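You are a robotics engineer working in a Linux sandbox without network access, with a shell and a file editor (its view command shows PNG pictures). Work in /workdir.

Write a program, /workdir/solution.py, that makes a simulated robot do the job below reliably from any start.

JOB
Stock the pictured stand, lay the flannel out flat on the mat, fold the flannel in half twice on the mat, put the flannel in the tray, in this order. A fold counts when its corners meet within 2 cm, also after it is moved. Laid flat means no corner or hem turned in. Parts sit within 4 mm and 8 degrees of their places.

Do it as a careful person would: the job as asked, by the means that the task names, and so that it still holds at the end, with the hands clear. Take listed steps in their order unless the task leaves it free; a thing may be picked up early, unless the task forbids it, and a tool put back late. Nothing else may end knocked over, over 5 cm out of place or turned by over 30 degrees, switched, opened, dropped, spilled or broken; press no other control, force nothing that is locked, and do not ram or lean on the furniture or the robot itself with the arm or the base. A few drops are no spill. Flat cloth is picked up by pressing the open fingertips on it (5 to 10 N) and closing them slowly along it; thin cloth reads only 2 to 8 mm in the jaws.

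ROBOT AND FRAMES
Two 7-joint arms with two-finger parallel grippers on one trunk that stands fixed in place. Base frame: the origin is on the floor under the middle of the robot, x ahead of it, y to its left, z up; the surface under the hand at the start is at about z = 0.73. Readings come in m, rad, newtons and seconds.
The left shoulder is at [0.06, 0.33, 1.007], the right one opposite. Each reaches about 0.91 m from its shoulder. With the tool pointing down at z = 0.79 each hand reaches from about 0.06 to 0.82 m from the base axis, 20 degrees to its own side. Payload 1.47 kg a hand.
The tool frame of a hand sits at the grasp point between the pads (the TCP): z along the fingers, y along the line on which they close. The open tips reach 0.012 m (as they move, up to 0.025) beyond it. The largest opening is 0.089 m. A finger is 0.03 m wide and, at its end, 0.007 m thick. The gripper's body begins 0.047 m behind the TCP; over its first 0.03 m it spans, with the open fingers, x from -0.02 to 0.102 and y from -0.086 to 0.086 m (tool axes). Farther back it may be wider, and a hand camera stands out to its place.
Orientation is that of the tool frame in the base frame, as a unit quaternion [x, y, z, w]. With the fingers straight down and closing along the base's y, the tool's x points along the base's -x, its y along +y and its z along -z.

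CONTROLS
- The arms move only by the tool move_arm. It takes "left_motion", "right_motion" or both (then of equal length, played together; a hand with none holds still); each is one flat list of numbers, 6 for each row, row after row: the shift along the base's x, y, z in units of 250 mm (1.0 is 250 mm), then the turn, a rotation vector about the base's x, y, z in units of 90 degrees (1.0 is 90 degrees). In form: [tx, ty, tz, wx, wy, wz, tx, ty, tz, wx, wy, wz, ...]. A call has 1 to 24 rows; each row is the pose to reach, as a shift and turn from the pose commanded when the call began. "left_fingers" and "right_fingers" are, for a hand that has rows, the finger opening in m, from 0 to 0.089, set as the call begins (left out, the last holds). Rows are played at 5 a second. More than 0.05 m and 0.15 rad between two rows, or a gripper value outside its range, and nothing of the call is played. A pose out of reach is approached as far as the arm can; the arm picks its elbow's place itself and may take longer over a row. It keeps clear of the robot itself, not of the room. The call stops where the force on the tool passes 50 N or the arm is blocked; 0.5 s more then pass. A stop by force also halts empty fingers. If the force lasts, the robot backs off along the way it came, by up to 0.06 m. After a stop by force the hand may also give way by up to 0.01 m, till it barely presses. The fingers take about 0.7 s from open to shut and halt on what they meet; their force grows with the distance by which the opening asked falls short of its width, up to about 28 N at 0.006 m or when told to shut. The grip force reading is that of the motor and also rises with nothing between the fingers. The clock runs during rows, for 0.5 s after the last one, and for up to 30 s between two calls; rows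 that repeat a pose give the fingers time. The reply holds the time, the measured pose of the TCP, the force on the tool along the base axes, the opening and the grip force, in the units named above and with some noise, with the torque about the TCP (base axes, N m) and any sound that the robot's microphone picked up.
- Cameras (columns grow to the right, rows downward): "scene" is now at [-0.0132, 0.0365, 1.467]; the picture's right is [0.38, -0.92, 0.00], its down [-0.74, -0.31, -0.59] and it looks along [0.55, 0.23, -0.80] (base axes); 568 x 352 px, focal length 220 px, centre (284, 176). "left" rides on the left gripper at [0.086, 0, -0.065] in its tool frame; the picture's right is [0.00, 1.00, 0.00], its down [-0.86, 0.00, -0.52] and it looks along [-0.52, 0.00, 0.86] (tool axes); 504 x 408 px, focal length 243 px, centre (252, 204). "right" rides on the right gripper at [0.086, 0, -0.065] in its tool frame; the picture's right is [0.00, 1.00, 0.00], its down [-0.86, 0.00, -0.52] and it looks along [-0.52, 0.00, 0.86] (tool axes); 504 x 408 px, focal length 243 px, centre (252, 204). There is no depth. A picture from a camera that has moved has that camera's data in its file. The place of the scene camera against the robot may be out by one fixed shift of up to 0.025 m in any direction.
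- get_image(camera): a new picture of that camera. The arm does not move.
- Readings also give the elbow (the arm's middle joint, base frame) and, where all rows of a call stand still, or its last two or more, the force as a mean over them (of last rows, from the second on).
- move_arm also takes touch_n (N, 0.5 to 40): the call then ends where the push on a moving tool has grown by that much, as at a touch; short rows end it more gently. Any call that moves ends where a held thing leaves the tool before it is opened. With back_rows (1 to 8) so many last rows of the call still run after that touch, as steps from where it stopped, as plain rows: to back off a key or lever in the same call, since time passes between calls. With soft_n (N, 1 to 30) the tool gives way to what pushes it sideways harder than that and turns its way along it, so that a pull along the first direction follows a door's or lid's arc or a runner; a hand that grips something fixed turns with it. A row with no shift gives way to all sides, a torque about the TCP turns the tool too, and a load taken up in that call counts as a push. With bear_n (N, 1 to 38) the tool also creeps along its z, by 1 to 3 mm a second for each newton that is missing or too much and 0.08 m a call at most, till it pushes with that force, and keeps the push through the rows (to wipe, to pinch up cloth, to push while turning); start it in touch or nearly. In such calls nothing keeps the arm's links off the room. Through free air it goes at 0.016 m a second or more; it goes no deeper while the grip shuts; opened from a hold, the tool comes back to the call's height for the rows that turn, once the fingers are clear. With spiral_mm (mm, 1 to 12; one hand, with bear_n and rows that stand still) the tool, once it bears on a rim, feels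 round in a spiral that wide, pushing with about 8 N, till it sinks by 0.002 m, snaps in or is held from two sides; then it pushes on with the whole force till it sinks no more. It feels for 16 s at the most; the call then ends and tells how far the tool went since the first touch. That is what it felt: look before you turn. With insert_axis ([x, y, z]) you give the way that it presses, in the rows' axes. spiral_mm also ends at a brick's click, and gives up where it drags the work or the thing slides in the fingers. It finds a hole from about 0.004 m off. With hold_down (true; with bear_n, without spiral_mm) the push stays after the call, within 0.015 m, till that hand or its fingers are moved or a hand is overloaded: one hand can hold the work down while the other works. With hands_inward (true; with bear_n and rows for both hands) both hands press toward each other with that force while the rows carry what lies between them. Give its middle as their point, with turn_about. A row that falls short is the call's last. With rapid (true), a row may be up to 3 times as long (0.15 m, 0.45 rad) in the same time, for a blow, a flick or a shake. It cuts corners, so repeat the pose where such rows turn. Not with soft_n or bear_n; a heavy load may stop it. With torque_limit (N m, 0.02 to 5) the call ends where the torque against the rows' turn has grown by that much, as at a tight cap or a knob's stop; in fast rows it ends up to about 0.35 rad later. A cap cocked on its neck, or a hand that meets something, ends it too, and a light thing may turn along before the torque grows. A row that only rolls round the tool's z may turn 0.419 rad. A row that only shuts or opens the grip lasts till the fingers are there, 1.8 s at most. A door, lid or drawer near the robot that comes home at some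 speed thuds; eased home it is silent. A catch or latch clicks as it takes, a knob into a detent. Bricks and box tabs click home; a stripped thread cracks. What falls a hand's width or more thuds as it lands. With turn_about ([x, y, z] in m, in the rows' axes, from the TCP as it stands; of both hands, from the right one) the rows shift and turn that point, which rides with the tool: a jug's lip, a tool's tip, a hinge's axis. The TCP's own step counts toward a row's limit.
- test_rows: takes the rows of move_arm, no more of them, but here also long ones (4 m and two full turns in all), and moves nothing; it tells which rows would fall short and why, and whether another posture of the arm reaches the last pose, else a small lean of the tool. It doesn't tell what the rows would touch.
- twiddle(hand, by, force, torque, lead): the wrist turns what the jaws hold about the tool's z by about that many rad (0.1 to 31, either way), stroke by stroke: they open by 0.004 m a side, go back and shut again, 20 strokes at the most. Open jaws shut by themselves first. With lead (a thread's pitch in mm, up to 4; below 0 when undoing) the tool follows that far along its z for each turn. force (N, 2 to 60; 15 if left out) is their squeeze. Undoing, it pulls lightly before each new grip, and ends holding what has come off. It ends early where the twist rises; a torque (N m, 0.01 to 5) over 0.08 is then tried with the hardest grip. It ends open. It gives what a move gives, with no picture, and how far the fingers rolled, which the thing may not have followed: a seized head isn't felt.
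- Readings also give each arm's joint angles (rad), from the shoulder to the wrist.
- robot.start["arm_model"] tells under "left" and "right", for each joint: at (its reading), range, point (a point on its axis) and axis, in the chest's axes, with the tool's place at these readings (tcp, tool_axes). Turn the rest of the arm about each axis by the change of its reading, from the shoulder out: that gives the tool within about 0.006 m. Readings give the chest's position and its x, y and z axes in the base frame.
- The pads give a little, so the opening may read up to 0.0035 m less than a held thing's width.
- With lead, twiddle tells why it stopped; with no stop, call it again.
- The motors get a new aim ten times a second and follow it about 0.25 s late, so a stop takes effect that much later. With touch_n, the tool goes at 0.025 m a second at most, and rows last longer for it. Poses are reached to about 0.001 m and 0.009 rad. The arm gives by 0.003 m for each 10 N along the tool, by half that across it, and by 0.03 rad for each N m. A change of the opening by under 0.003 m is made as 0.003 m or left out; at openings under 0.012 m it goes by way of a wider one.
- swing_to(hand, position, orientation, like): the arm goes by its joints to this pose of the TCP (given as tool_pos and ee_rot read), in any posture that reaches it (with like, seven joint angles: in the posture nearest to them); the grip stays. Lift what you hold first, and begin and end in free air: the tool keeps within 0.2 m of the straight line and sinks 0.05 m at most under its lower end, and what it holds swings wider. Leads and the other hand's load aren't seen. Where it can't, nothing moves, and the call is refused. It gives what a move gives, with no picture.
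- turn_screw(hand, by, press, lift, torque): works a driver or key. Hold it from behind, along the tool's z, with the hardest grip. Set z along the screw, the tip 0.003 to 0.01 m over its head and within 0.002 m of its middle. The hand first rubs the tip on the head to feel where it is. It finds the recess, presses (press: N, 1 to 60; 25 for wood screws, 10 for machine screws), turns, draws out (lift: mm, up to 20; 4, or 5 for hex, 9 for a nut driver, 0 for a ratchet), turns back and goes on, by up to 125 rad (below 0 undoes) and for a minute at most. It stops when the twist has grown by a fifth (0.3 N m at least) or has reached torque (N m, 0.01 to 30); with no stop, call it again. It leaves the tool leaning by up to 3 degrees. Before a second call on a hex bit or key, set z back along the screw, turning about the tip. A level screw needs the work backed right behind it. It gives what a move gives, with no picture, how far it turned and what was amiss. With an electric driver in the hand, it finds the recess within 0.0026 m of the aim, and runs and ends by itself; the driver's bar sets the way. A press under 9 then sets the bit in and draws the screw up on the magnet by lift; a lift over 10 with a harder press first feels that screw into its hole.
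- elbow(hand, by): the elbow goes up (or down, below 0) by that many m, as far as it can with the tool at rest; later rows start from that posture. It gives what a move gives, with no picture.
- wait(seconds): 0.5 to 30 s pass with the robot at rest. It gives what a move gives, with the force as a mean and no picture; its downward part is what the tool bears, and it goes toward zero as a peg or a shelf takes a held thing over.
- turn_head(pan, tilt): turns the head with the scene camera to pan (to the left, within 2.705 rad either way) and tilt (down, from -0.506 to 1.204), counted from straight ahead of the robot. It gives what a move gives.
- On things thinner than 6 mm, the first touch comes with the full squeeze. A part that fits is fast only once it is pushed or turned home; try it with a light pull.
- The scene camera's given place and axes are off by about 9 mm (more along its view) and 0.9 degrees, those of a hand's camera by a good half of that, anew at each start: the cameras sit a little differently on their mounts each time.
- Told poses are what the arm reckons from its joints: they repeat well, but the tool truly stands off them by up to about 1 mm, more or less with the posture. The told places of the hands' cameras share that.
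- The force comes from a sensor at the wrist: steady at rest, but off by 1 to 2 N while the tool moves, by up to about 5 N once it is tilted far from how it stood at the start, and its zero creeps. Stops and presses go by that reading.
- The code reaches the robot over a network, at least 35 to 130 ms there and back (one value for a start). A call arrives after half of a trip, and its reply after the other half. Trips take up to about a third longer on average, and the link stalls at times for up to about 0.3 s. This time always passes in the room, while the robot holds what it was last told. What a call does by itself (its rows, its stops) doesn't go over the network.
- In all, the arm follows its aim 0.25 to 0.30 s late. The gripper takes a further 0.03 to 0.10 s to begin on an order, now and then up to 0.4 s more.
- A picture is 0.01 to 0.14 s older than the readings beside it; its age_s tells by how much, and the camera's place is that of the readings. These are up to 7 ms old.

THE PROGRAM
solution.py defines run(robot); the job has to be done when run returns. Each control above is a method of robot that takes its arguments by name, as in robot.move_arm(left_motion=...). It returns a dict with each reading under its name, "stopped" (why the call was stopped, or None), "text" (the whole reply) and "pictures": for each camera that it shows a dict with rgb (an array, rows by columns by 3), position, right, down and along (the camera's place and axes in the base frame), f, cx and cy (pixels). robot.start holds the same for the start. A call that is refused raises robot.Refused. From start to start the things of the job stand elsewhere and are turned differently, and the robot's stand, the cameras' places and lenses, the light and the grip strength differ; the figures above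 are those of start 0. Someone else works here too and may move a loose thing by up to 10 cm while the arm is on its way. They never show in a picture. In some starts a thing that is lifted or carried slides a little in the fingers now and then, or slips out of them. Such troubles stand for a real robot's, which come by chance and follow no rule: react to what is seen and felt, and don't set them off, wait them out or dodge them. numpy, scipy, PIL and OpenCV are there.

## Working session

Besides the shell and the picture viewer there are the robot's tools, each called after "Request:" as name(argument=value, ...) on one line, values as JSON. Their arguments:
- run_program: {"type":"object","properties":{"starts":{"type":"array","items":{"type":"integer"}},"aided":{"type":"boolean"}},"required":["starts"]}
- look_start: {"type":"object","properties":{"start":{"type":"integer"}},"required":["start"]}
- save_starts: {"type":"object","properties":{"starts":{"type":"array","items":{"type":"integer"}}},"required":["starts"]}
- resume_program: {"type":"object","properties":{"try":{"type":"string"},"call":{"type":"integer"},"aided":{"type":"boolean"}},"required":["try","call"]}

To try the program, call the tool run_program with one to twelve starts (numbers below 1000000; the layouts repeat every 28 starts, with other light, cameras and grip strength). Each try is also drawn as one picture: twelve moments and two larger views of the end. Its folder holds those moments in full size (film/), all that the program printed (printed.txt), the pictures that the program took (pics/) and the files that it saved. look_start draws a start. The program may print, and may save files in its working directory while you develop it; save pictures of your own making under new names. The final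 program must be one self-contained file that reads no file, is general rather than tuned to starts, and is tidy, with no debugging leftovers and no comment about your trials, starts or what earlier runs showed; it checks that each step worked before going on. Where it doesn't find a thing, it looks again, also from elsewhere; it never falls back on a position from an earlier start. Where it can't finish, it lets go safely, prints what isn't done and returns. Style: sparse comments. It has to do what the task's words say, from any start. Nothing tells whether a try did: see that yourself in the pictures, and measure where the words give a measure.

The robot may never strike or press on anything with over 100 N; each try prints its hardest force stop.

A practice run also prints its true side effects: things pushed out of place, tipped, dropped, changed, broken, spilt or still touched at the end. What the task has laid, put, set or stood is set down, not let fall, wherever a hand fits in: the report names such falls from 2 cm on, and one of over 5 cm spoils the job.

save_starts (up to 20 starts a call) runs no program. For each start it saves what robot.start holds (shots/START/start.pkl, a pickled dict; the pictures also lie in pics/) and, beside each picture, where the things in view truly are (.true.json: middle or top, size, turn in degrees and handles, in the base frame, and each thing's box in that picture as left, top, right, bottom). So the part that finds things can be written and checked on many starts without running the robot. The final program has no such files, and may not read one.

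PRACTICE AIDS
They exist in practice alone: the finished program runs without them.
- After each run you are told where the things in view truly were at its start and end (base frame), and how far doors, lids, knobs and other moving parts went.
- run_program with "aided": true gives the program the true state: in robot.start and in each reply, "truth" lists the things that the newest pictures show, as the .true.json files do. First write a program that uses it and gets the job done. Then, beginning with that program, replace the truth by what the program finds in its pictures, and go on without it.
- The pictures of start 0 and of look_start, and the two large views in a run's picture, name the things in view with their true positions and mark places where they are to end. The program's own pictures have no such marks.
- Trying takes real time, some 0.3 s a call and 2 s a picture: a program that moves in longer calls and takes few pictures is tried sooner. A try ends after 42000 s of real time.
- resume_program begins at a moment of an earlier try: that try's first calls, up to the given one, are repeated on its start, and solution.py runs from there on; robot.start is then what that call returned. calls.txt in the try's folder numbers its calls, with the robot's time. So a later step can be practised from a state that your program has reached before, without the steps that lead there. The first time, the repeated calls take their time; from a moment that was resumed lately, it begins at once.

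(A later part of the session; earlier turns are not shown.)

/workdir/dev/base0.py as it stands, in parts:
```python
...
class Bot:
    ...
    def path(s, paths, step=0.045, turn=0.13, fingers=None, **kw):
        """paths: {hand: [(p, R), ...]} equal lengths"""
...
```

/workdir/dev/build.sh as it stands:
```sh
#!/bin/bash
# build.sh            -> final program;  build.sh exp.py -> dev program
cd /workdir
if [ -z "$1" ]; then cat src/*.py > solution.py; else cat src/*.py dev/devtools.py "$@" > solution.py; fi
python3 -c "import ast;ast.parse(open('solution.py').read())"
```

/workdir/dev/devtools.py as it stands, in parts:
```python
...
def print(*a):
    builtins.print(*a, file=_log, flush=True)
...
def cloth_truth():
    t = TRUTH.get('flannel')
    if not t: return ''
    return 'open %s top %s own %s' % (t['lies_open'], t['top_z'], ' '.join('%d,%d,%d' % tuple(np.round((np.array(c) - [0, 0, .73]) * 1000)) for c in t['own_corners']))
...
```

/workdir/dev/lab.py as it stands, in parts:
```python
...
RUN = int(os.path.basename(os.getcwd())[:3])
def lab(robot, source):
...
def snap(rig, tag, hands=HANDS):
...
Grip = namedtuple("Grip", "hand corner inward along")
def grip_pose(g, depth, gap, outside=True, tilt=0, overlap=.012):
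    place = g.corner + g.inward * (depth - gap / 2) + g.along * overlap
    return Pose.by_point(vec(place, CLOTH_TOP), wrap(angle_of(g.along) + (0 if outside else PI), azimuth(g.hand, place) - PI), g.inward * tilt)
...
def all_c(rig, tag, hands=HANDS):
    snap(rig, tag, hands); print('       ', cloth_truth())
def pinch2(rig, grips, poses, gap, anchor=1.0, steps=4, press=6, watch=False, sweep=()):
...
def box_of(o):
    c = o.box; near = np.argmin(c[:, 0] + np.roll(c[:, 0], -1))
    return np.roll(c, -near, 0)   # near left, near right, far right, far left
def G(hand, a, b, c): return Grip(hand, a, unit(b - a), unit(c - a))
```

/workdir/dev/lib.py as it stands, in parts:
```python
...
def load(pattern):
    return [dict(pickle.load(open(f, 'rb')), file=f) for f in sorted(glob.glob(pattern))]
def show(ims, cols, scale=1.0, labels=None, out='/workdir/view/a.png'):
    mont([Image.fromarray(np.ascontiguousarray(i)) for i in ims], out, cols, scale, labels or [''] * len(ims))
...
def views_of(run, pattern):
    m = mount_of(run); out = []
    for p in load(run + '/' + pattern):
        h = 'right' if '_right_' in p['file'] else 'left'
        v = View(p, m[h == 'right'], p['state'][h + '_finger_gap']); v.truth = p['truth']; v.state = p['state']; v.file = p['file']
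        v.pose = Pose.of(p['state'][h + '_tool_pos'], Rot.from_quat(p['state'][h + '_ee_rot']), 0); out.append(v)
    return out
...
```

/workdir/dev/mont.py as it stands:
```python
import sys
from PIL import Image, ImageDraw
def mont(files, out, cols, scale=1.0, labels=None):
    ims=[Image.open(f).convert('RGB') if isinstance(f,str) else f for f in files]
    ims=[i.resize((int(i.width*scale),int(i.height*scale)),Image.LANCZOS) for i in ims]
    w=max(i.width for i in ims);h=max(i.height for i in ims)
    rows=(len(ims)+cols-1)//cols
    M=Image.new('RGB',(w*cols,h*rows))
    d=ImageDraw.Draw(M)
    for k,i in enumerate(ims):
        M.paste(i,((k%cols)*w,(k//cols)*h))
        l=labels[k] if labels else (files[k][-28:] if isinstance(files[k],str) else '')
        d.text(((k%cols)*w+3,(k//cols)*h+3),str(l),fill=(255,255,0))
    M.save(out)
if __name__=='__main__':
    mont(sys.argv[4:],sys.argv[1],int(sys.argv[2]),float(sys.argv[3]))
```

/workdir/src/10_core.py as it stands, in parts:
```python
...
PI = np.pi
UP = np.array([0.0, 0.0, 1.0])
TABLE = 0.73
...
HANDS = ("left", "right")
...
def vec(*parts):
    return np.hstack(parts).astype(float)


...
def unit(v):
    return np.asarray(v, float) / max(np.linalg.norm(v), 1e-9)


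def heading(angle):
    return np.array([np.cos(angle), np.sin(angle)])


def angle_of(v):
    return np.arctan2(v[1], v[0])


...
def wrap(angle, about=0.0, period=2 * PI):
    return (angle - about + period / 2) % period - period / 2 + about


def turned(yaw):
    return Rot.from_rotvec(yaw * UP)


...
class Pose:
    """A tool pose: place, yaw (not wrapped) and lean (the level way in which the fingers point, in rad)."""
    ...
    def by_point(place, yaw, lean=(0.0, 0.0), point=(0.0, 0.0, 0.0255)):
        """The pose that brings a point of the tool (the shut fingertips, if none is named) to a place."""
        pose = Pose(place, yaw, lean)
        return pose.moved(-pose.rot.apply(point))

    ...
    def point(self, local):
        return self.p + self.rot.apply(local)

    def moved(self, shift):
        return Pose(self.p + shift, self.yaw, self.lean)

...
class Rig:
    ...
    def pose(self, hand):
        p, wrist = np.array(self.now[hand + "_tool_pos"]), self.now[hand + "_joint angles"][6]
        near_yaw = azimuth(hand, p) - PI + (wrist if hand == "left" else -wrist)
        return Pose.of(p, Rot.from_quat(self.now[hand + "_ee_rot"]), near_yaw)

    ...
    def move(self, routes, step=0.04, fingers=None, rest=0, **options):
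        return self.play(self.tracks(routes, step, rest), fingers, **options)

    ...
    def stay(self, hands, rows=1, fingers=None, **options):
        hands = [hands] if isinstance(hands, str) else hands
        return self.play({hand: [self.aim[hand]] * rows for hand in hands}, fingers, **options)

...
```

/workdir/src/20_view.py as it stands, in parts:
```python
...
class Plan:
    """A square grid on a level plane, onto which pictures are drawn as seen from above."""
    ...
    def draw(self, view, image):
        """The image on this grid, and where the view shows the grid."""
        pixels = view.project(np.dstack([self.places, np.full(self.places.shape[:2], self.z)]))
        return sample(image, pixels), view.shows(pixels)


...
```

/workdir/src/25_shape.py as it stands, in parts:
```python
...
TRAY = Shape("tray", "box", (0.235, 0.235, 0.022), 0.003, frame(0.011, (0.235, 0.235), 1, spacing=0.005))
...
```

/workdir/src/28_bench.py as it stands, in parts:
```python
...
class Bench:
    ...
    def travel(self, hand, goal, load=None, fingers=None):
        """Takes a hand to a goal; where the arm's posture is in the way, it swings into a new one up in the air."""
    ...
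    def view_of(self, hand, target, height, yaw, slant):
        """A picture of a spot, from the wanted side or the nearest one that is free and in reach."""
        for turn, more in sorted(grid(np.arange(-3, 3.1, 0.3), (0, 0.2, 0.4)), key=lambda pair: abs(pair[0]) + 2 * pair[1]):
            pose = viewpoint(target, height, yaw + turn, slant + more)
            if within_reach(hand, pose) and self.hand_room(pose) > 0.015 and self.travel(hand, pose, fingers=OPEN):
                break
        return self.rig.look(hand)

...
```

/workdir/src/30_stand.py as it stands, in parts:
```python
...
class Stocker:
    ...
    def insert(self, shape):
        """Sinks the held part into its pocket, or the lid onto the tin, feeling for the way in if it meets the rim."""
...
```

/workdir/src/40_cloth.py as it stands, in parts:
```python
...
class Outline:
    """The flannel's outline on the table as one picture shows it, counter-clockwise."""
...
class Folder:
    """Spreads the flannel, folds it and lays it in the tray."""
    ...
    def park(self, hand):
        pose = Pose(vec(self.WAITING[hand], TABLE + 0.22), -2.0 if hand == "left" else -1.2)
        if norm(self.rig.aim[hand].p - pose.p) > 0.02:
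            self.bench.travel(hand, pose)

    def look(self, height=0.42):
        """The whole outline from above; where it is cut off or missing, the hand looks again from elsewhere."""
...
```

View /workdir/view/a.png

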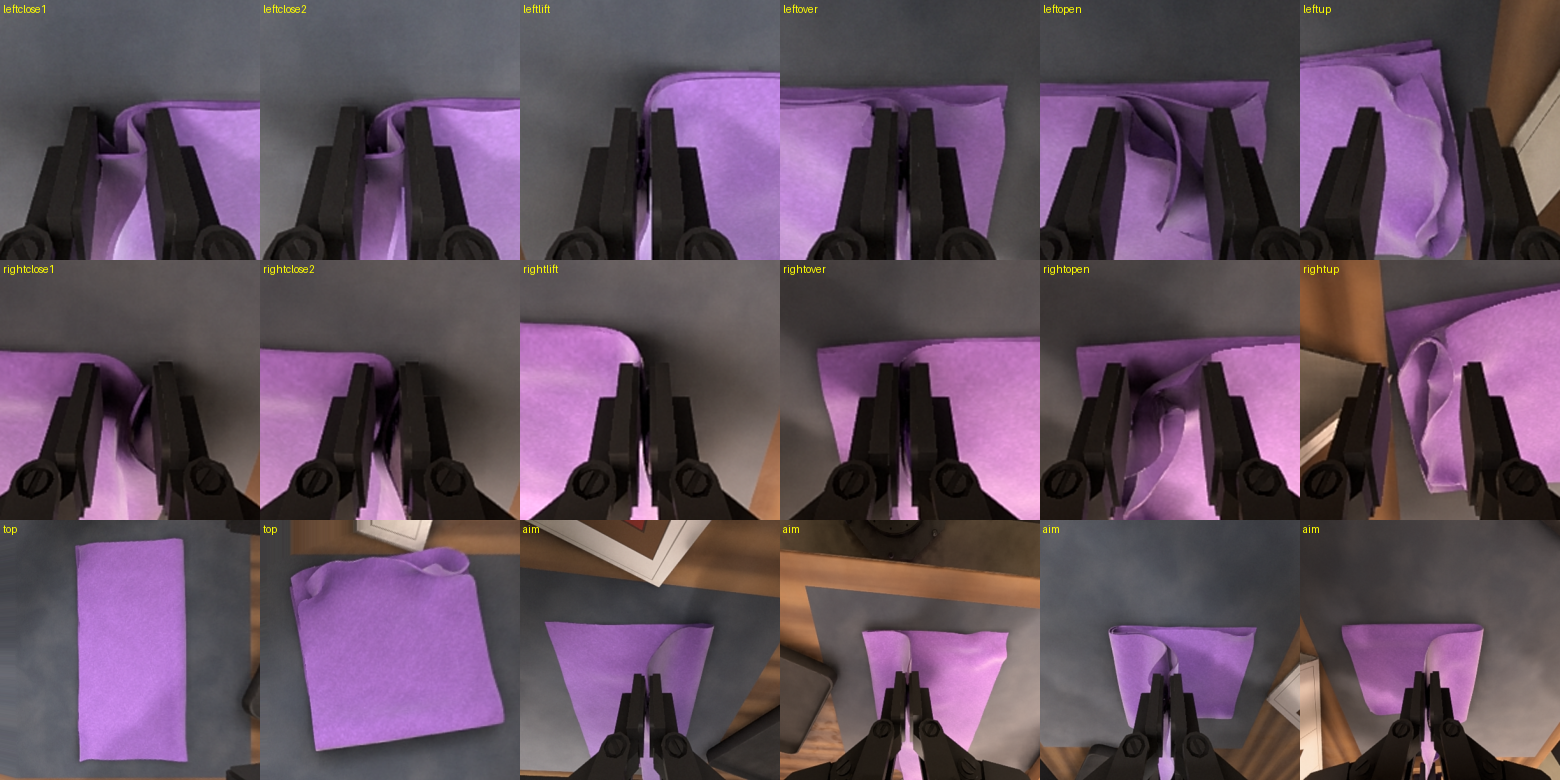

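```bash
cd /workdir && cat > dev/lab_c.py <<'E'

def run(robot):
    rig, bench = lab(robot, '010_start89'); f = Folder(bench)
    o = Outline(rig.look('left'), (.55, .16), z=.735); nl, nr, fr, fl = box_of(o); print(cloth_truth(), np.round(box_of(o), 3).tolist())
    f.park('left')
    depth, gap, tilt, two = {17: (.036, .048, .08, False), 18: (.036, .048, .08, True)}.get(RUN)
    if two: grips = [G('left', nl, fl, nr), G('right', nr, fr, nl)]
    else: grips = [Grip('right', (nl + nr) / 2 + .012 * unit(nl - nr), unit(fl - nl), unit(nr - nl))]
    poses = {g.hand: grip_pose(g, depth, gap, True, tilt) for g in grips}; hands = list(poses)
    for g in grips[::-1]: print('  travel', g.hand, poses[g.hand].p, poses[g.hand].yaw, bench.travel(g.hand, poses[g.hand].moved(.05 * UP), fingers=gap))
    snap(rig, 'above', hands)
    poses = {h: p.moved(.006 * UP) for h, p in poses.items()}
    pinch2(rig, grips, poses, gap, watch=True)
    tips = {h: rig.pose(h).point([0, 0, .0255])[:2] for h in hands}; mid = np.mean(list(tips.values()), 0); way = unit(fl - nl)
    th = wrap(bench[TRAY].yaw, -.3, PI / 2); turn = th - angle_of(way); u = heading(th); L = .168 - depth
    def at(place, z, share):
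        return {h: Pose.by_point(vec(place + turned(turn * share).apply(vec(tips[h] - mid, 0))[:2], TABLE + z), poses[h].yaw + turn * share) for h in hands}
    def go(stops, **k):
        stops = [at(*s) for s in stops]; return rig.move({h: [s[h] for s in stops] for h in hands}, **k)
    go([(mid + .005 * way, .03, 0)], step=.01, rest=1); all_c(rig, 'lift', hands)
    go([(mid + .03 * way, .08, 0), (mid + .08 * way, .14, 0), (mid + .1 * way, .195, 0)], step=.02, rest=3); all_c(rig, 'hang', hands)
    c = bench[TRAY].p[:2]
    go([(c + .085 * u, .195, 1), (c + .09 * u, .004 + L + .01, 1)], step=.025, rest=3); all_c(rig, 'there', hands)
    go([(c + a * u, .004 + z, 1) for a, z in ((.072, L - .008), (.03, L * .68), (-.02, L * .33), (.084 - L + .004, .022), (.084 - L, .012))], step=.015, rest=2); all_c(rig, 'over', hands)
    rig.stay(hands, 3, fingers=.022); snap(rig, 'open', hands)
    go([(c + (.084 - L - .034) * u, .004 + .013, 1)], step=.006, rest=1); snap(rig, 'push', hands)
    go([(c + (.084 - L - .034) * u, .07, 1)], step=.02, rest=2); all_c(rig, 'up', hands)
    f.park('left'); bench.view_of('right', c, .25, -PI / 2, .12); print(cloth_truth())
E
dev/build.sh dev/lab.py dev/lab_c.py
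```

```text
(no output)
```

Request:
resume_program(try="016_start89", call=162, aided=true)

```text
start 89: the program ran to its end; ended at 264 s after 34 calls; force stops 0; side effects: none; picture: runs/017_start89/film.png
truly, at the start (base frame, m): polishing stand middle [0.534, 0.43, 0.751], turned -170.0 degrees; wax tin middle [0.579, 0.63, 0.756], turned -79.0 degrees; buffing block middle [0.313, 0.528, 0.759], turned -59.0 degrees; rouge bar middle [0.378, 0.465, 0.767], turned 94.0 degrees; wax tin lid middle [0.324, 0.616, 0.745], turned 105.0 degrees; flannel middle [0.459, 0.19, 0.75], its own corners [[0.328, 0.223, 0.74], [0.369, 0.171, 0.731], [0.485, 0.109, 0.731], [0.504, 0.307, 0.731]], 28% lying open; mat top [0.45, 0.195, 0.73], turned -90.0 degrees; cloth tray top [0.405, -0.158, 0.734], turned -117.0 degrees; polishing board middle [0.444, 0.544, 0.735], turned -96.0 degrees; tray middle [0.405, -0.158, 0.741], turned -117.0 degrees
truly, at the end (base frame, m): polishing stand middle [0.534, 0.43, 0.751], turned -170.0 degrees; wax tin middle [0.579, 0.63, 0.756], turned -79.0 degrees; buffing block middle [0.313, 0.528, 0.759], turned -59.0 degrees; rouge bar middle [0.378, 0.465, 0.767], turned 94.0 degrees; wax tin lid middle [0.324, 0.616, 0.745], turned 105.0 degrees; flannel middle [0.416, -0.173, 0.75], its own corners [[0.505, -0.146, 0.739], [0.501, -0.152, 0.735], [0.503, -0.143, 0.741], [0.476, -0.16, 0.778]], 23% lying open; mat top [0.45, 0.195, 0.73], turned -90.0 degrees; cloth tray top [0.405, -0.158, 0.734], turned -117.0 degrees; tray middle [0.405, -0.158, 0.741], turned -117.0 degrees; polishing board middle [0.444, 0.544, 0.735], turned -96.0 degrees
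```

Request:
resume_program(try="016_start89", call=162, aided=true)

```text
start 89: the program ran to its end; ended at 288 s after 58 calls; force stops 0; side effects: none; picture: runs/018_start89/film.png
truly, at the start (base frame, m): polishing stand middle [0.534, 0.43, 0.751], turned -170.0 degrees; wax tin middle [0.579, 0.63, 0.756], turned -79.0 degrees; buffing block middle [0.313, 0.528, 0.759], turned -59.0 degrees; rouge bar middle [0.378, 0.465, 0.767], turned 94.0 degrees; wax tin lid middle [0.324, 0.616, 0.745], turned 105.0 degrees; flannel middle [0.459, 0.19, 0.75], its own corners [[0.328, 0.223, 0.74], [0.369, 0.171, 0.731], [0.485, 0.109, 0.731], [0.504, 0.307, 0.731]], 28% lying open; mat top [0.45, 0.195, 0.73], turned -90.0 degrees; cloth tray top [0.405, -0.158, 0.734], turned -117.0 degrees; polishing board middle [0.444, 0.544, 0.735], turned -96.0 degrees; tray middle [0.405, -0.158, 0.741], turned -117.0 degrees
truly, at the end (base frame, m): polishing stand middle [0.534, 0.43, 0.751], turned -170.0 degrees; wax tin middle [0.579, 0.63, 0.756], turned -79.0 degrees; buffing block middle [0.313, 0.528, 0.759], turned -59.0 degrees; rouge bar middle [0.378, 0.465, 0.767], turned 94.0 degrees; wax tin lid middle [0.324, 0.616, 0.745], turned 105.0 degrees; flannel middle [0.398, -0.145, 0.739], its own corners [[0.5, -0.103, 0.742], [0.502, -0.109, 0.735], [0.502, -0.104, 0.735], [0.49, -0.106, 0.742]], 26% lying open; mat top [0.45, 0.195, 0.73], turned -90.0 degrees; cloth tray top [0.405, -0.158, 0.734], turned -117.0 degrees; tray middle [0.405, -0.158, 0.741], turned -117.0 degrees; polishing board middle [0.444, 0.544, 0.735], turned -96.0 degrees
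```

```bash
cd /workdir; tail -n +2 runs/01[78]*/log.txt | cut -c1-170
python3 - <<'E'
import sys; sys.path.insert(0,'/workdir/dev')
from lib import *
ims=[];lab=[]
for r,hs in (('017',['right']),('018',HANDS)):
  r=glob.glob('runs/%s*'%r)[0]
  for h in hs:
    for t in ('close1','lift','hang','there','over'):
        p=load(r+'/p*_%s_dbg%s.pkl'%(h,t))[-1]; half=90 if t in('close1','lift') else 150
        ims.append(cv2.resize(p['rgb'][258-half:258+half,252-half:252+half],(260,260),interpolation=cv2.INTER_CUBIC)); lab.append(r[5:8]+h+t)
    v=views_of(r,'p*_right_view_of.pkl')[-1]
    ims.append(cv2.resize(Plan((.405,-.158),.32,.001,.736).draw(v,v.rgb)[0],(260,260))); lab.append('top')
show(ims,6,1,lab)
E
```

```text
==> runs/017_start89/log.txt <==
open 0.25 top 0.753 own 627,247,7 623,246,3 623,250,1 619,235,7 [[0.466, 0.226], [0.494, 0.051], [0.664, 0.077], [0.637, 0.253]]
  travel right [0.4899 0.14   0.7574] -1.4160062059869238 True
above   r c3 d[127, 95, 7] z52.2 F-0.7 Mx0.05 g48.0
   ['r F2.5 in-82.7 al29.1 z0.2']
press   r c3 d[125, 94, 7] z0.2 F2.0 Mx0.29 g48.3
   ['r F9.2 in-13.9 al11.0 z1.0']
   ['r F7.9 in1.0 al15.9 z1.7']
   ['r F7.1 in18.6 al-2.1 z2.3']
close1  r c3 d[112, 90, 7] z2.3 F6.5 Mx-0.02 g21.1
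   ['r F7.0 in16.1 al2.3 z2.9']
close2  r c3 d[112, 87, 7] z2.9 F6.4 Mx-0.00 g14.1
shut    r c3 d[112, 87, 7] z3.0 F6.2 Mx0.02 g12.2
lift    r c3 d[109, 89, 7] z24.6 F-0.4 Mx0.03 g12.2
        open 0.23 top 0.772 own 633,246,7 628,245,3 629,249,1 625,234,7
!! 20 ['run'] ['right hand out of reach, approached as far as the arm can: row 8 (row 8: the arm is stretched; short by 0.015 m and 0.0 rad)']
hang    r c3 d[27, 83, 11] z128.5 F-0.9 Mx0.07 g12.2
        open 0.12 top 0.875 own 628,244,3 621,242,1 618,247,1 608,239,11
there   r c3 d[37, 2, 26] z145.6 F-0.7 Mx0.09 g8.3
        open 0.12 top 0.896 own 493,-131,6 492,-138,5 529,-155,5 522,-197,26
over    r c3 d[120, -36, 53] z16.2 F-0.5 Mx0.08 g8.3
        open 0.2 top 0.794 own 503,-144,13 501,-151,5 512,-153,29 482,-172,53
open    r c3 d[121, -36, 52] z16.3 F-0.5 Mx0.04 g22.4
push    r c3 d[142, -38, 50] z17.2 F-0.3 Mx0.09 g22.4
up      r c3 d[144, -40, 48] z69.8 F-0.3 Mx0.04 g22.4
        open 0.23 top 0.788 own 505,-146,9 501,-152,5 503,-143,11 476,-160,48
open 0.23 top 0.788 own 505,-146,9 501,-152,5 503,-143,11 476,-160,48

==> runs/018_start89/log.txt <==
open 0.25 top 0.753 own 627,247,7 623,246,3 623,250,1 619,235,7 [[0.466, 0.226], [0.494, 0.051], [0.665, 0.078], [0.637, 0.253]]
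  travel right [0.5017 0.0641 0.7574] -4.555908995591617 True
  travel left [0.4777 0.2157 0.7574] -1.4143163420018237 True
above   l c3 d[139, 20, 7] z52.0 F-0.0 Mx0.08 g48.3 | r c3 d[115, 171, 7] z52.1 F-0.6 Mx-0.08 g48.0
   ['l F1.1 in-38.7 al-31.6 z-0.1', 'r F2.5 in-128.7 al0.3 z0.1']
press   l c3 d[137, 19, 7] z-0.1 F1.4 Mx0.08 g48.3 | r c3 d[114, 171, 7] z0.1 F1.9 Mx-0.37 g48.6
   ['l F5.4 in5.8 al-4.4 z0.6', 'r F8.2 in-26.0 al-4.6 z1.1']
   ['l F6.5 in6.7 al9.1 z0.9', 'r F7.4 in-5.0 al-5.2 z1.5']
   ['l F8.2 in-5.8 al8.6 z2.4', 'r F6.3 in12.0 al1.9 z1.7']
close1  l c3 d[125, 16, 7] z2.4 F8.5 Mx0.10 g21.1 | r c3 d[100, 165, 7] z1.7 F5.8 Mx0.01 g20.8
   ['l F7.6 in6.2 al1.9 z3.0', 'r F6.1 in4.8 al8.6 z2.0']
close2  l c3 d[124, 17, 7] z3.0 F7.9 Mx0.03 g15.7 | r c3 d[100, 166, 7] z2.0 F5.6 Mx-0.04 g14.4
shut    l c3 d[124, 17, 7] z3.3 F7.5 Mx0.06 g14.4 | r c3 d[101, 164, 7] z3.2 F7.6 Mx0.01 g6.1
lift    l c3 d[120, 13, 7] z26.2 F-0.1 Mx0.07 g14.1 | r c3 d[96, 163, 7] z25.2 F-0.5 Mx-0.03 g4.8
        open 0.22 top 0.776 own 633,243,6 628,244,3 629,248,1 624,233,7
!! 32 ['run'] ['right hand out of reach, approached as far as the arm can: row 11 (row 11: the arm is stretched; short by 0.006 m and 0.0 rad)']
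hang    l c3 d[11, 5, 70] z194.4 F-0.2 Mx0.02 g14.1 | r c3 d[-10, 153, 70] z189.9 F-0.6 Mx-0.03 g4.8
        open 0.07 top 0.945 own 598,247,64 588,244,51 582,247,46 610,239,70
there   l c3 d[12, -7, 23] z146.3 F-0.1 Mx0.13 g13.4 | r c3 d[80, 126, 23] z145.1 F-0.5 Mx-0.02 g4.8
        open 0.09 top 0.896 own 532,-129,15 519,-126,7 519,-123,5 531,-140,23
over    l c3 d[111, -53, 15] z16.7 F1.5 Mx0.10 g8.3 | r c3 d[178, 79, 15] z17.2 F0.8 Mx-0.05 g4.8
        open 0.22 top 0.774 own 515,-119,12 517,-125,5 517,-121,5 507,-123,15
open    l c3 d[112, -54, 14] z16.2 F0.6 Mx0.04 g22.4 | r c3 d[179, 78, 14] z16.9 F-0.0 Mx-0.11 g21.8
push    l c3 d[124, -51, 13] z17.1 F0.0 Mx0.05 g22.4 | r c3 d[191, 80, 13] z17.0 F-0.2 Mx-0.07 g21.8
up      l c3 d[124, -52, 12] z70.0 F0.2 Mx0.04 g22.4 | r c3 d[192, 81, 12] z69.8 F-0.2 Mx-0.08 g21.8
        open 0.26 top 0.76 own 500,-103,12 502,-109,5 502,-104,5 490,-106,12
open 0.26 top 0.76 own 500,-103,12 502,-109,5 502,-104,5 490,-106,12
```

```bash
cd /workdir
ls -la view/a.png
```

```text
-rw-r--r-- 1 agent agent 1377354 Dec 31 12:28 view/a.png
```

View /workdir/view/a.png

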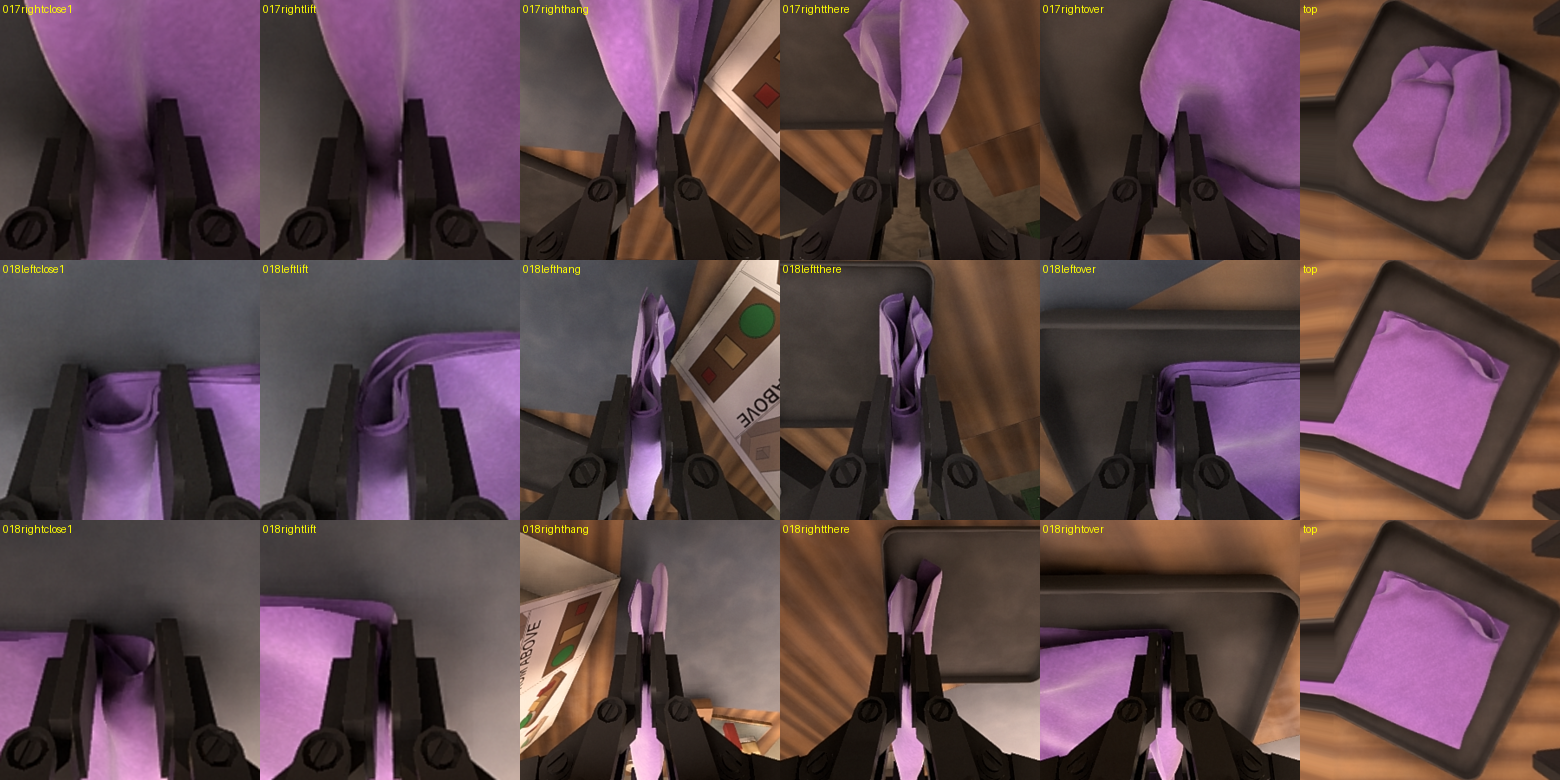

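```bash
cd /workdir; wc -l src/*.py dev/*.py; cat src/10_core.py
```

```text
   265 src/10_core.py
   127 src/20_view.py
   327 src/25_shape.py
   102 src/28_bench.py
   406 src/30_stand.py
   405 src/40_cloth.py
    83 dev/base0.py
    60 dev/devtools.py
    30 dev/eval_parts.py
    23 dev/exp_c1.py
    48 dev/exp_cloth.py
    16 dev/exp_s2.py
    11 dev/exp_stock.py
    18 dev/exp_survey.py
    96 dev/lab.py
    37 dev/lab_a.py
    10 dev/lab_b.py
    28 dev/lab_c.py
    46 dev/lib.py
    16 dev/mont.py
    21 dev/ortho.py
     9 dev/plan_pic.py
     6 dev/pm.py
    16 dev/rooms.py
    22 dev/t_cloth.py
    14 dev/tops.py
    46 dev/tune.py
    12 dev/zoom.py
  2300 total
"""Stocks the polishing stand, then spreads the flannel, folds it twice and lays it in the tray."""
import copy
import itertools
from collections import namedtuple
from functools import cached_property, lru_cache

import cv2
import numpy as np
from scipy import ndimage
from scipy.optimize import least_squares
from scipy.spatial import cKDTree
from scipy.spatial.transform import Rotation as Rot

PI = np.pi
UP = np.array([0.0, 0.0, 1.0])
TABLE = 0.73
BOARD_TOP = TABLE + 0.01
OPEN = 0.089
HANDS = ("left", "right")
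SHOULDER = {"left": np.array([0.06, 0.33, 1.007]), "right": np.array([0.06, -0.33, 1.007])}
CAMERA_MOUNT = np.array([0.086, 0.0, -0.065])
CAMERA_AXES = np.array([[0, 1, 0], [-0.855, 0, -0.519], [-0.519, 0, 0.855]]).T
POINTING_DOWN = Rot.from_quat([0, 1, 0, 0])


class Trouble(Exception):
    """A step could not be done."""


def vec(*parts):
    return np.hstack(parts).astype(float)


def norm(v):
    return np.linalg.norm(v, axis=-1)


def unit(v):
    return np.asarray(v, float) / max(np.linalg.norm(v), 1e-9)


def heading(angle):
    return np.array([np.cos(angle), np.sin(angle)])


def angle_of(v):
    return np.arctan2(v[1], v[0])


def left_of(v):
    return np.array([-v[1], v[0]])


def wrap(angle, about=0.0, period=2 * PI):
    return (angle - about + period / 2) % period - period / 2 + about


def turned(yaw):
    return Rot.from_rotvec(yaw * UP)


def rises(values, low, high):
    return np.clip((values - low) / (high - low), 0, 1)


def grid(*axes):
    return np.array(list(itertools.product(*axes)), float)


# ---------------------------------------------------------------- the hands

def tip_reach(gap):
    """How far the fingertips stand beyond the TCP; they swing on an arc."""
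    return float(np.interp(gap, [0, 0.02, 0.035, 0.05, 0.07, OPEN], [0.0255, 0.0257, 0.025, 0.0235, 0.019, 0.012]))


def finger_points(gap, side, reach):
    return np.vstack([grid((-0.015, 0, 0.015), side * (gap / 2 + vec(0, 0.007 + 0.45 * back)), [reach - back])
                      for back in np.linspace(0, reach + 0.047, 7)])


@lru_cache(maxsize=None)
def hand_points(gap, shut_to):
    """Points all over a hand whose fingers close from one opening to another."""
    body = grid(np.linspace(-0.02, 0.02, 3), np.linspace(-0.086, 0.086, 9), (-0.047, -0.077))
    camera = grid(np.linspace(0.04, 0.102, 4), np.linspace(-0.03, 0.03, 4), (-0.047, -0.09))
    wrist = np.array([vec((0.052 if z < 0.2 else 0.06) * heading(a), -z) for a in np.arange(12) * PI / 6 for z in np.arange(0.09, 0.42, 0.04)])
    return np.vstack([body, camera, wrist] + [finger_points(gap, side, tip_reach(shut_to)) for side in (-1, 1)])


class Pose:
    """A tool pose: place, yaw (not wrapped) and lean (the level way in which the fingers point, in rad)."""

    def __init__(self, p, yaw, lean=(0.0, 0.0)):
        self.p, self.yaw, self.lean = np.array(p, float), float(yaw), np.array(lean, float)

    @staticmethod
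    def of(p, rot, near_yaw):
        z = rot.apply(UP)
        lean = unit(z[:2]) * np.arctan2(norm(z[:2]), -z[2])
        x = (Pose.tilt(lean).inv() * rot).apply([1, 0, 0])
        return Pose(p, wrap(angle_of(-x), near_yaw), lean)

    @staticmethod
    def tilt(lean):
        return Rot.from_rotvec([lean[1], -lean[0], 0.0])

    @staticmethod
    def by_point(place, yaw, lean=(0.0, 0.0), point=(0.0, 0.0, 0.0255)):
        """The pose that brings a point of the tool (the shut fingertips, if none is named) to a place."""
        pose = Pose(place, yaw, lean)
        return pose.moved(-pose.rot.apply(point))

    @cached_property
    def rot(self):
        return Pose.tilt(self.lean) * turned(self.yaw) * POINTING_DOWN

    def point(self, local):
        return self.p + self.rot.apply(local)

    def moved(self, shift):
        return Pose(self.p + shift, self.yaw, self.lean)

    def at_height(self, z):
        return Pose(vec(self.p[:2], z), self.yaw, self.lean)

    def backed(self, distance):
        return Pose(self.point(-distance * UP), self.yaw, self.lean)

    def toward(self, other, share):
        return Pose(self.p + share * (other.p - self.p), self.yaw + share * (other.yaw - self.yaw),
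                    self.lean + share * (other.lean - self.lean))


def azimuth(hand, p):
    return angle_of(np.asarray(p)[:2] - SHOULDER[hand][:2])


def wrist_slack(hand, pose):
    """How far the last joint is from its end stop, in rad; the stop is where the camera faces the shoulder."""
    turn = pose.yaw - azimuth(hand, pose.point([0, 0, -0.25]))
    return min(-0.09 - turn, turn + 6.19)


def reach_slack(hand, pose):
    """How much farther the arm could stretch, in m."""
    axis = pose.rot.apply(UP)
    flange = pose.p - 0.247 * axis - SHOULDER[hand]
    across = flange - axis * (flange @ axis)
    return 0.64 - norm(flange - 0.076 * unit(across))


def within_reach(hand, pose):
    return wrist_slack(hand, pose) > 0.3 and reach_slack(hand, pose) > 0.005


def viewpoint(target, height, yaw, slant=0.0):
    """The pose whose camera is height above the target and sees it clear of the fingers, slant off the plumb line."""
    ahead = heading(yaw)
    eye = vec(np.asarray(target)[:2] - ahead * height * np.tan(slant), TABLE + height)
    return Pose.by_point(eye, yaw, ahead * (slant - 0.3), CAMERA_MOUNT)


class Rig:
    """The robot, with the poses last commanded and the corrections of the hand cameras' mounts."""

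    def __init__(self, robot):
        self.robot, self.now, self.sounds = robot, robot.start, ""
        self.aim = {hand: self.pose(hand) for hand in HANDS}
        self.mount = {hand: np.zeros(6) for hand in HANDS}

    def pose(self, hand):
        p, wrist = np.array(self.now[hand + "_tool_pos"]), self.now[hand + "_joint angles"][6]
        near_yaw = azimuth(hand, p) - PI + (wrist if hand == "left" else -wrist)
        return Pose.of(p, Rot.from_quat(self.now[hand + "_ee_rot"]), near_yaw)

    def force(self, hand):
        return np.array(self.now.get(hand + "_mean force", self.now[hand + "_wrist_force"]))

    def gap(self, hand):
        return self.now[hand + "_finger_gap"]

    def bumped(self):
        return "leant on" in self.now["text"] or "was blocked" in self.now["text"]

    def rows(self, hand, poses):
        start = self.aim[hand]
        back = start.rot.inv()
        return [float(x) for q in poses for x in vec((q.p - start.p) / 0.25, (q.rot * back).as_rotvec() / (PI / 2))]

    def play(self, tracks, fingers=None, **options):
        """Plays a pose a row for each hand. Returns whether all rows ran to their end."""
        count = len(next(iter(tracks.values())))
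        for first in range(0, count, 24):
            part = {hand: track[first:first + 24] for hand, track in tracks.items()}
            call = {hand + "_motion": self.rows(hand, poses) for hand, poses in part.items()}
            if fingers is not None and first == 0:
                call.update({hand + "_fingers": float(np.clip(fingers, 0, OPEN)) for hand in part})
            self.now = self.robot.move_arm(**call, **options)
            self.sounds += "".join(text for text in self.now["text"].splitlines() if text.startswith("heard"))
            whole = not self.now["stopped"] and "out of reach" not in self.now["text"]
            for hand, poses in part.items():
                rested = len(poses) > 1 and poses[-1] is poses[-2] and norm(self.force(hand)) < 2.5
                self.aim[hand] = poses[-1] if whole and not options and not rested else self.pose(hand)
            if not whole:
                return False
        return True

    def tracks(self, routes, step, rest):
        """Cuts routes (waypoints for each hand, None to stay) into rows of at most step metres."""
        tracks = {hand: [self.aim[hand]] for hand in routes}
        for goals in zip(*routes.values()):
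            legs = [(track[-1], goal or track[-1]) for track, goal in zip(tracks.values(), goals)]
            size = max(max(norm(b.p - a.p) / step, np.hypot(b.yaw - a.yaw, norm(b.lean - a.lean)) / 0.13) for a, b in legs)
            count = max(1, int(np.ceil(size)))
            for track, (a, b) in zip(tracks.values(), legs):
                track += [a.toward(b, (k + 1) / count) for k in range(count)]
        return {hand: track[1:] + track[-1:] * rest for hand, track in tracks.items()}

    def move(self, routes, step=0.04, fingers=None, rest=0, **options):
        return self.play(self.tracks(routes, step, rest), fingers, **options)

    def go(self, hand, *route, **options):
        return self.move({hand: route}, **options)

    def stay(self, hands, rows=1, fingers=None, **options):
        hands = [hands] if isinstance(hands, str) else hands
        return self.play({hand: [self.aim[hand]] * rows for hand in hands}, fingers, **options)

    def settle(self, hand, pose, step=0.02):
        """Goes to a pose and works off what the arm misses it by."""
        for _ in range(3):
            if not self.go(hand, pose, step=step, rest=2):
                return False
            there = self.pose(hand)
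            if norm(there.p - pose.p) < 0.0004 and (there.rot * pose.rot.inv()).magnitude() < 0.005:
                break
        return True

    def can_play(self, routes):
        """Asks the robot whether the arms could follow these routes."""
        tracks = self.tracks(routes, 0.2, 0)
        count = len(next(iter(tracks.values())))
        picks = np.unique(np.linspace(0, count - 1, min(count, 24)).round().astype(int))
        reply = self.robot.test_rows(**{hand + "_motion": self.rows(hand, [track[k] for k in picks])
                                        for hand, track in tracks.items()})
        return "every row is in reach" in reply["text"]

    def swing(self, hand, pose):
        """Goes to a pose in free air by the joints, ending with the elbow up."""
        sign, bearing = (-1 if hand == "left" else 1), azimuth(hand, pose.p)
        like = [sign * bearing, 0.0, 0.0, 1.8, 0.0, 1.3, -sign * (pose.yaw - bearing + PI)]
        try:
            self.now = self.robot.swing_to(hand=hand, position=pose.p.tolist(), orientation=pose.rot.as_quat().tolist(),
                                           like=[float(angle) for angle in like])
        except self.robot.Refused:
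            return False
        self.aim[hand] = pose
        return self.stay(hand, 2)

    def look(self, hand):
        picture = self.robot.get_image(camera=hand)["pictures"][hand]
        return View(picture, self.mount[hand], self.gap(hand))
```

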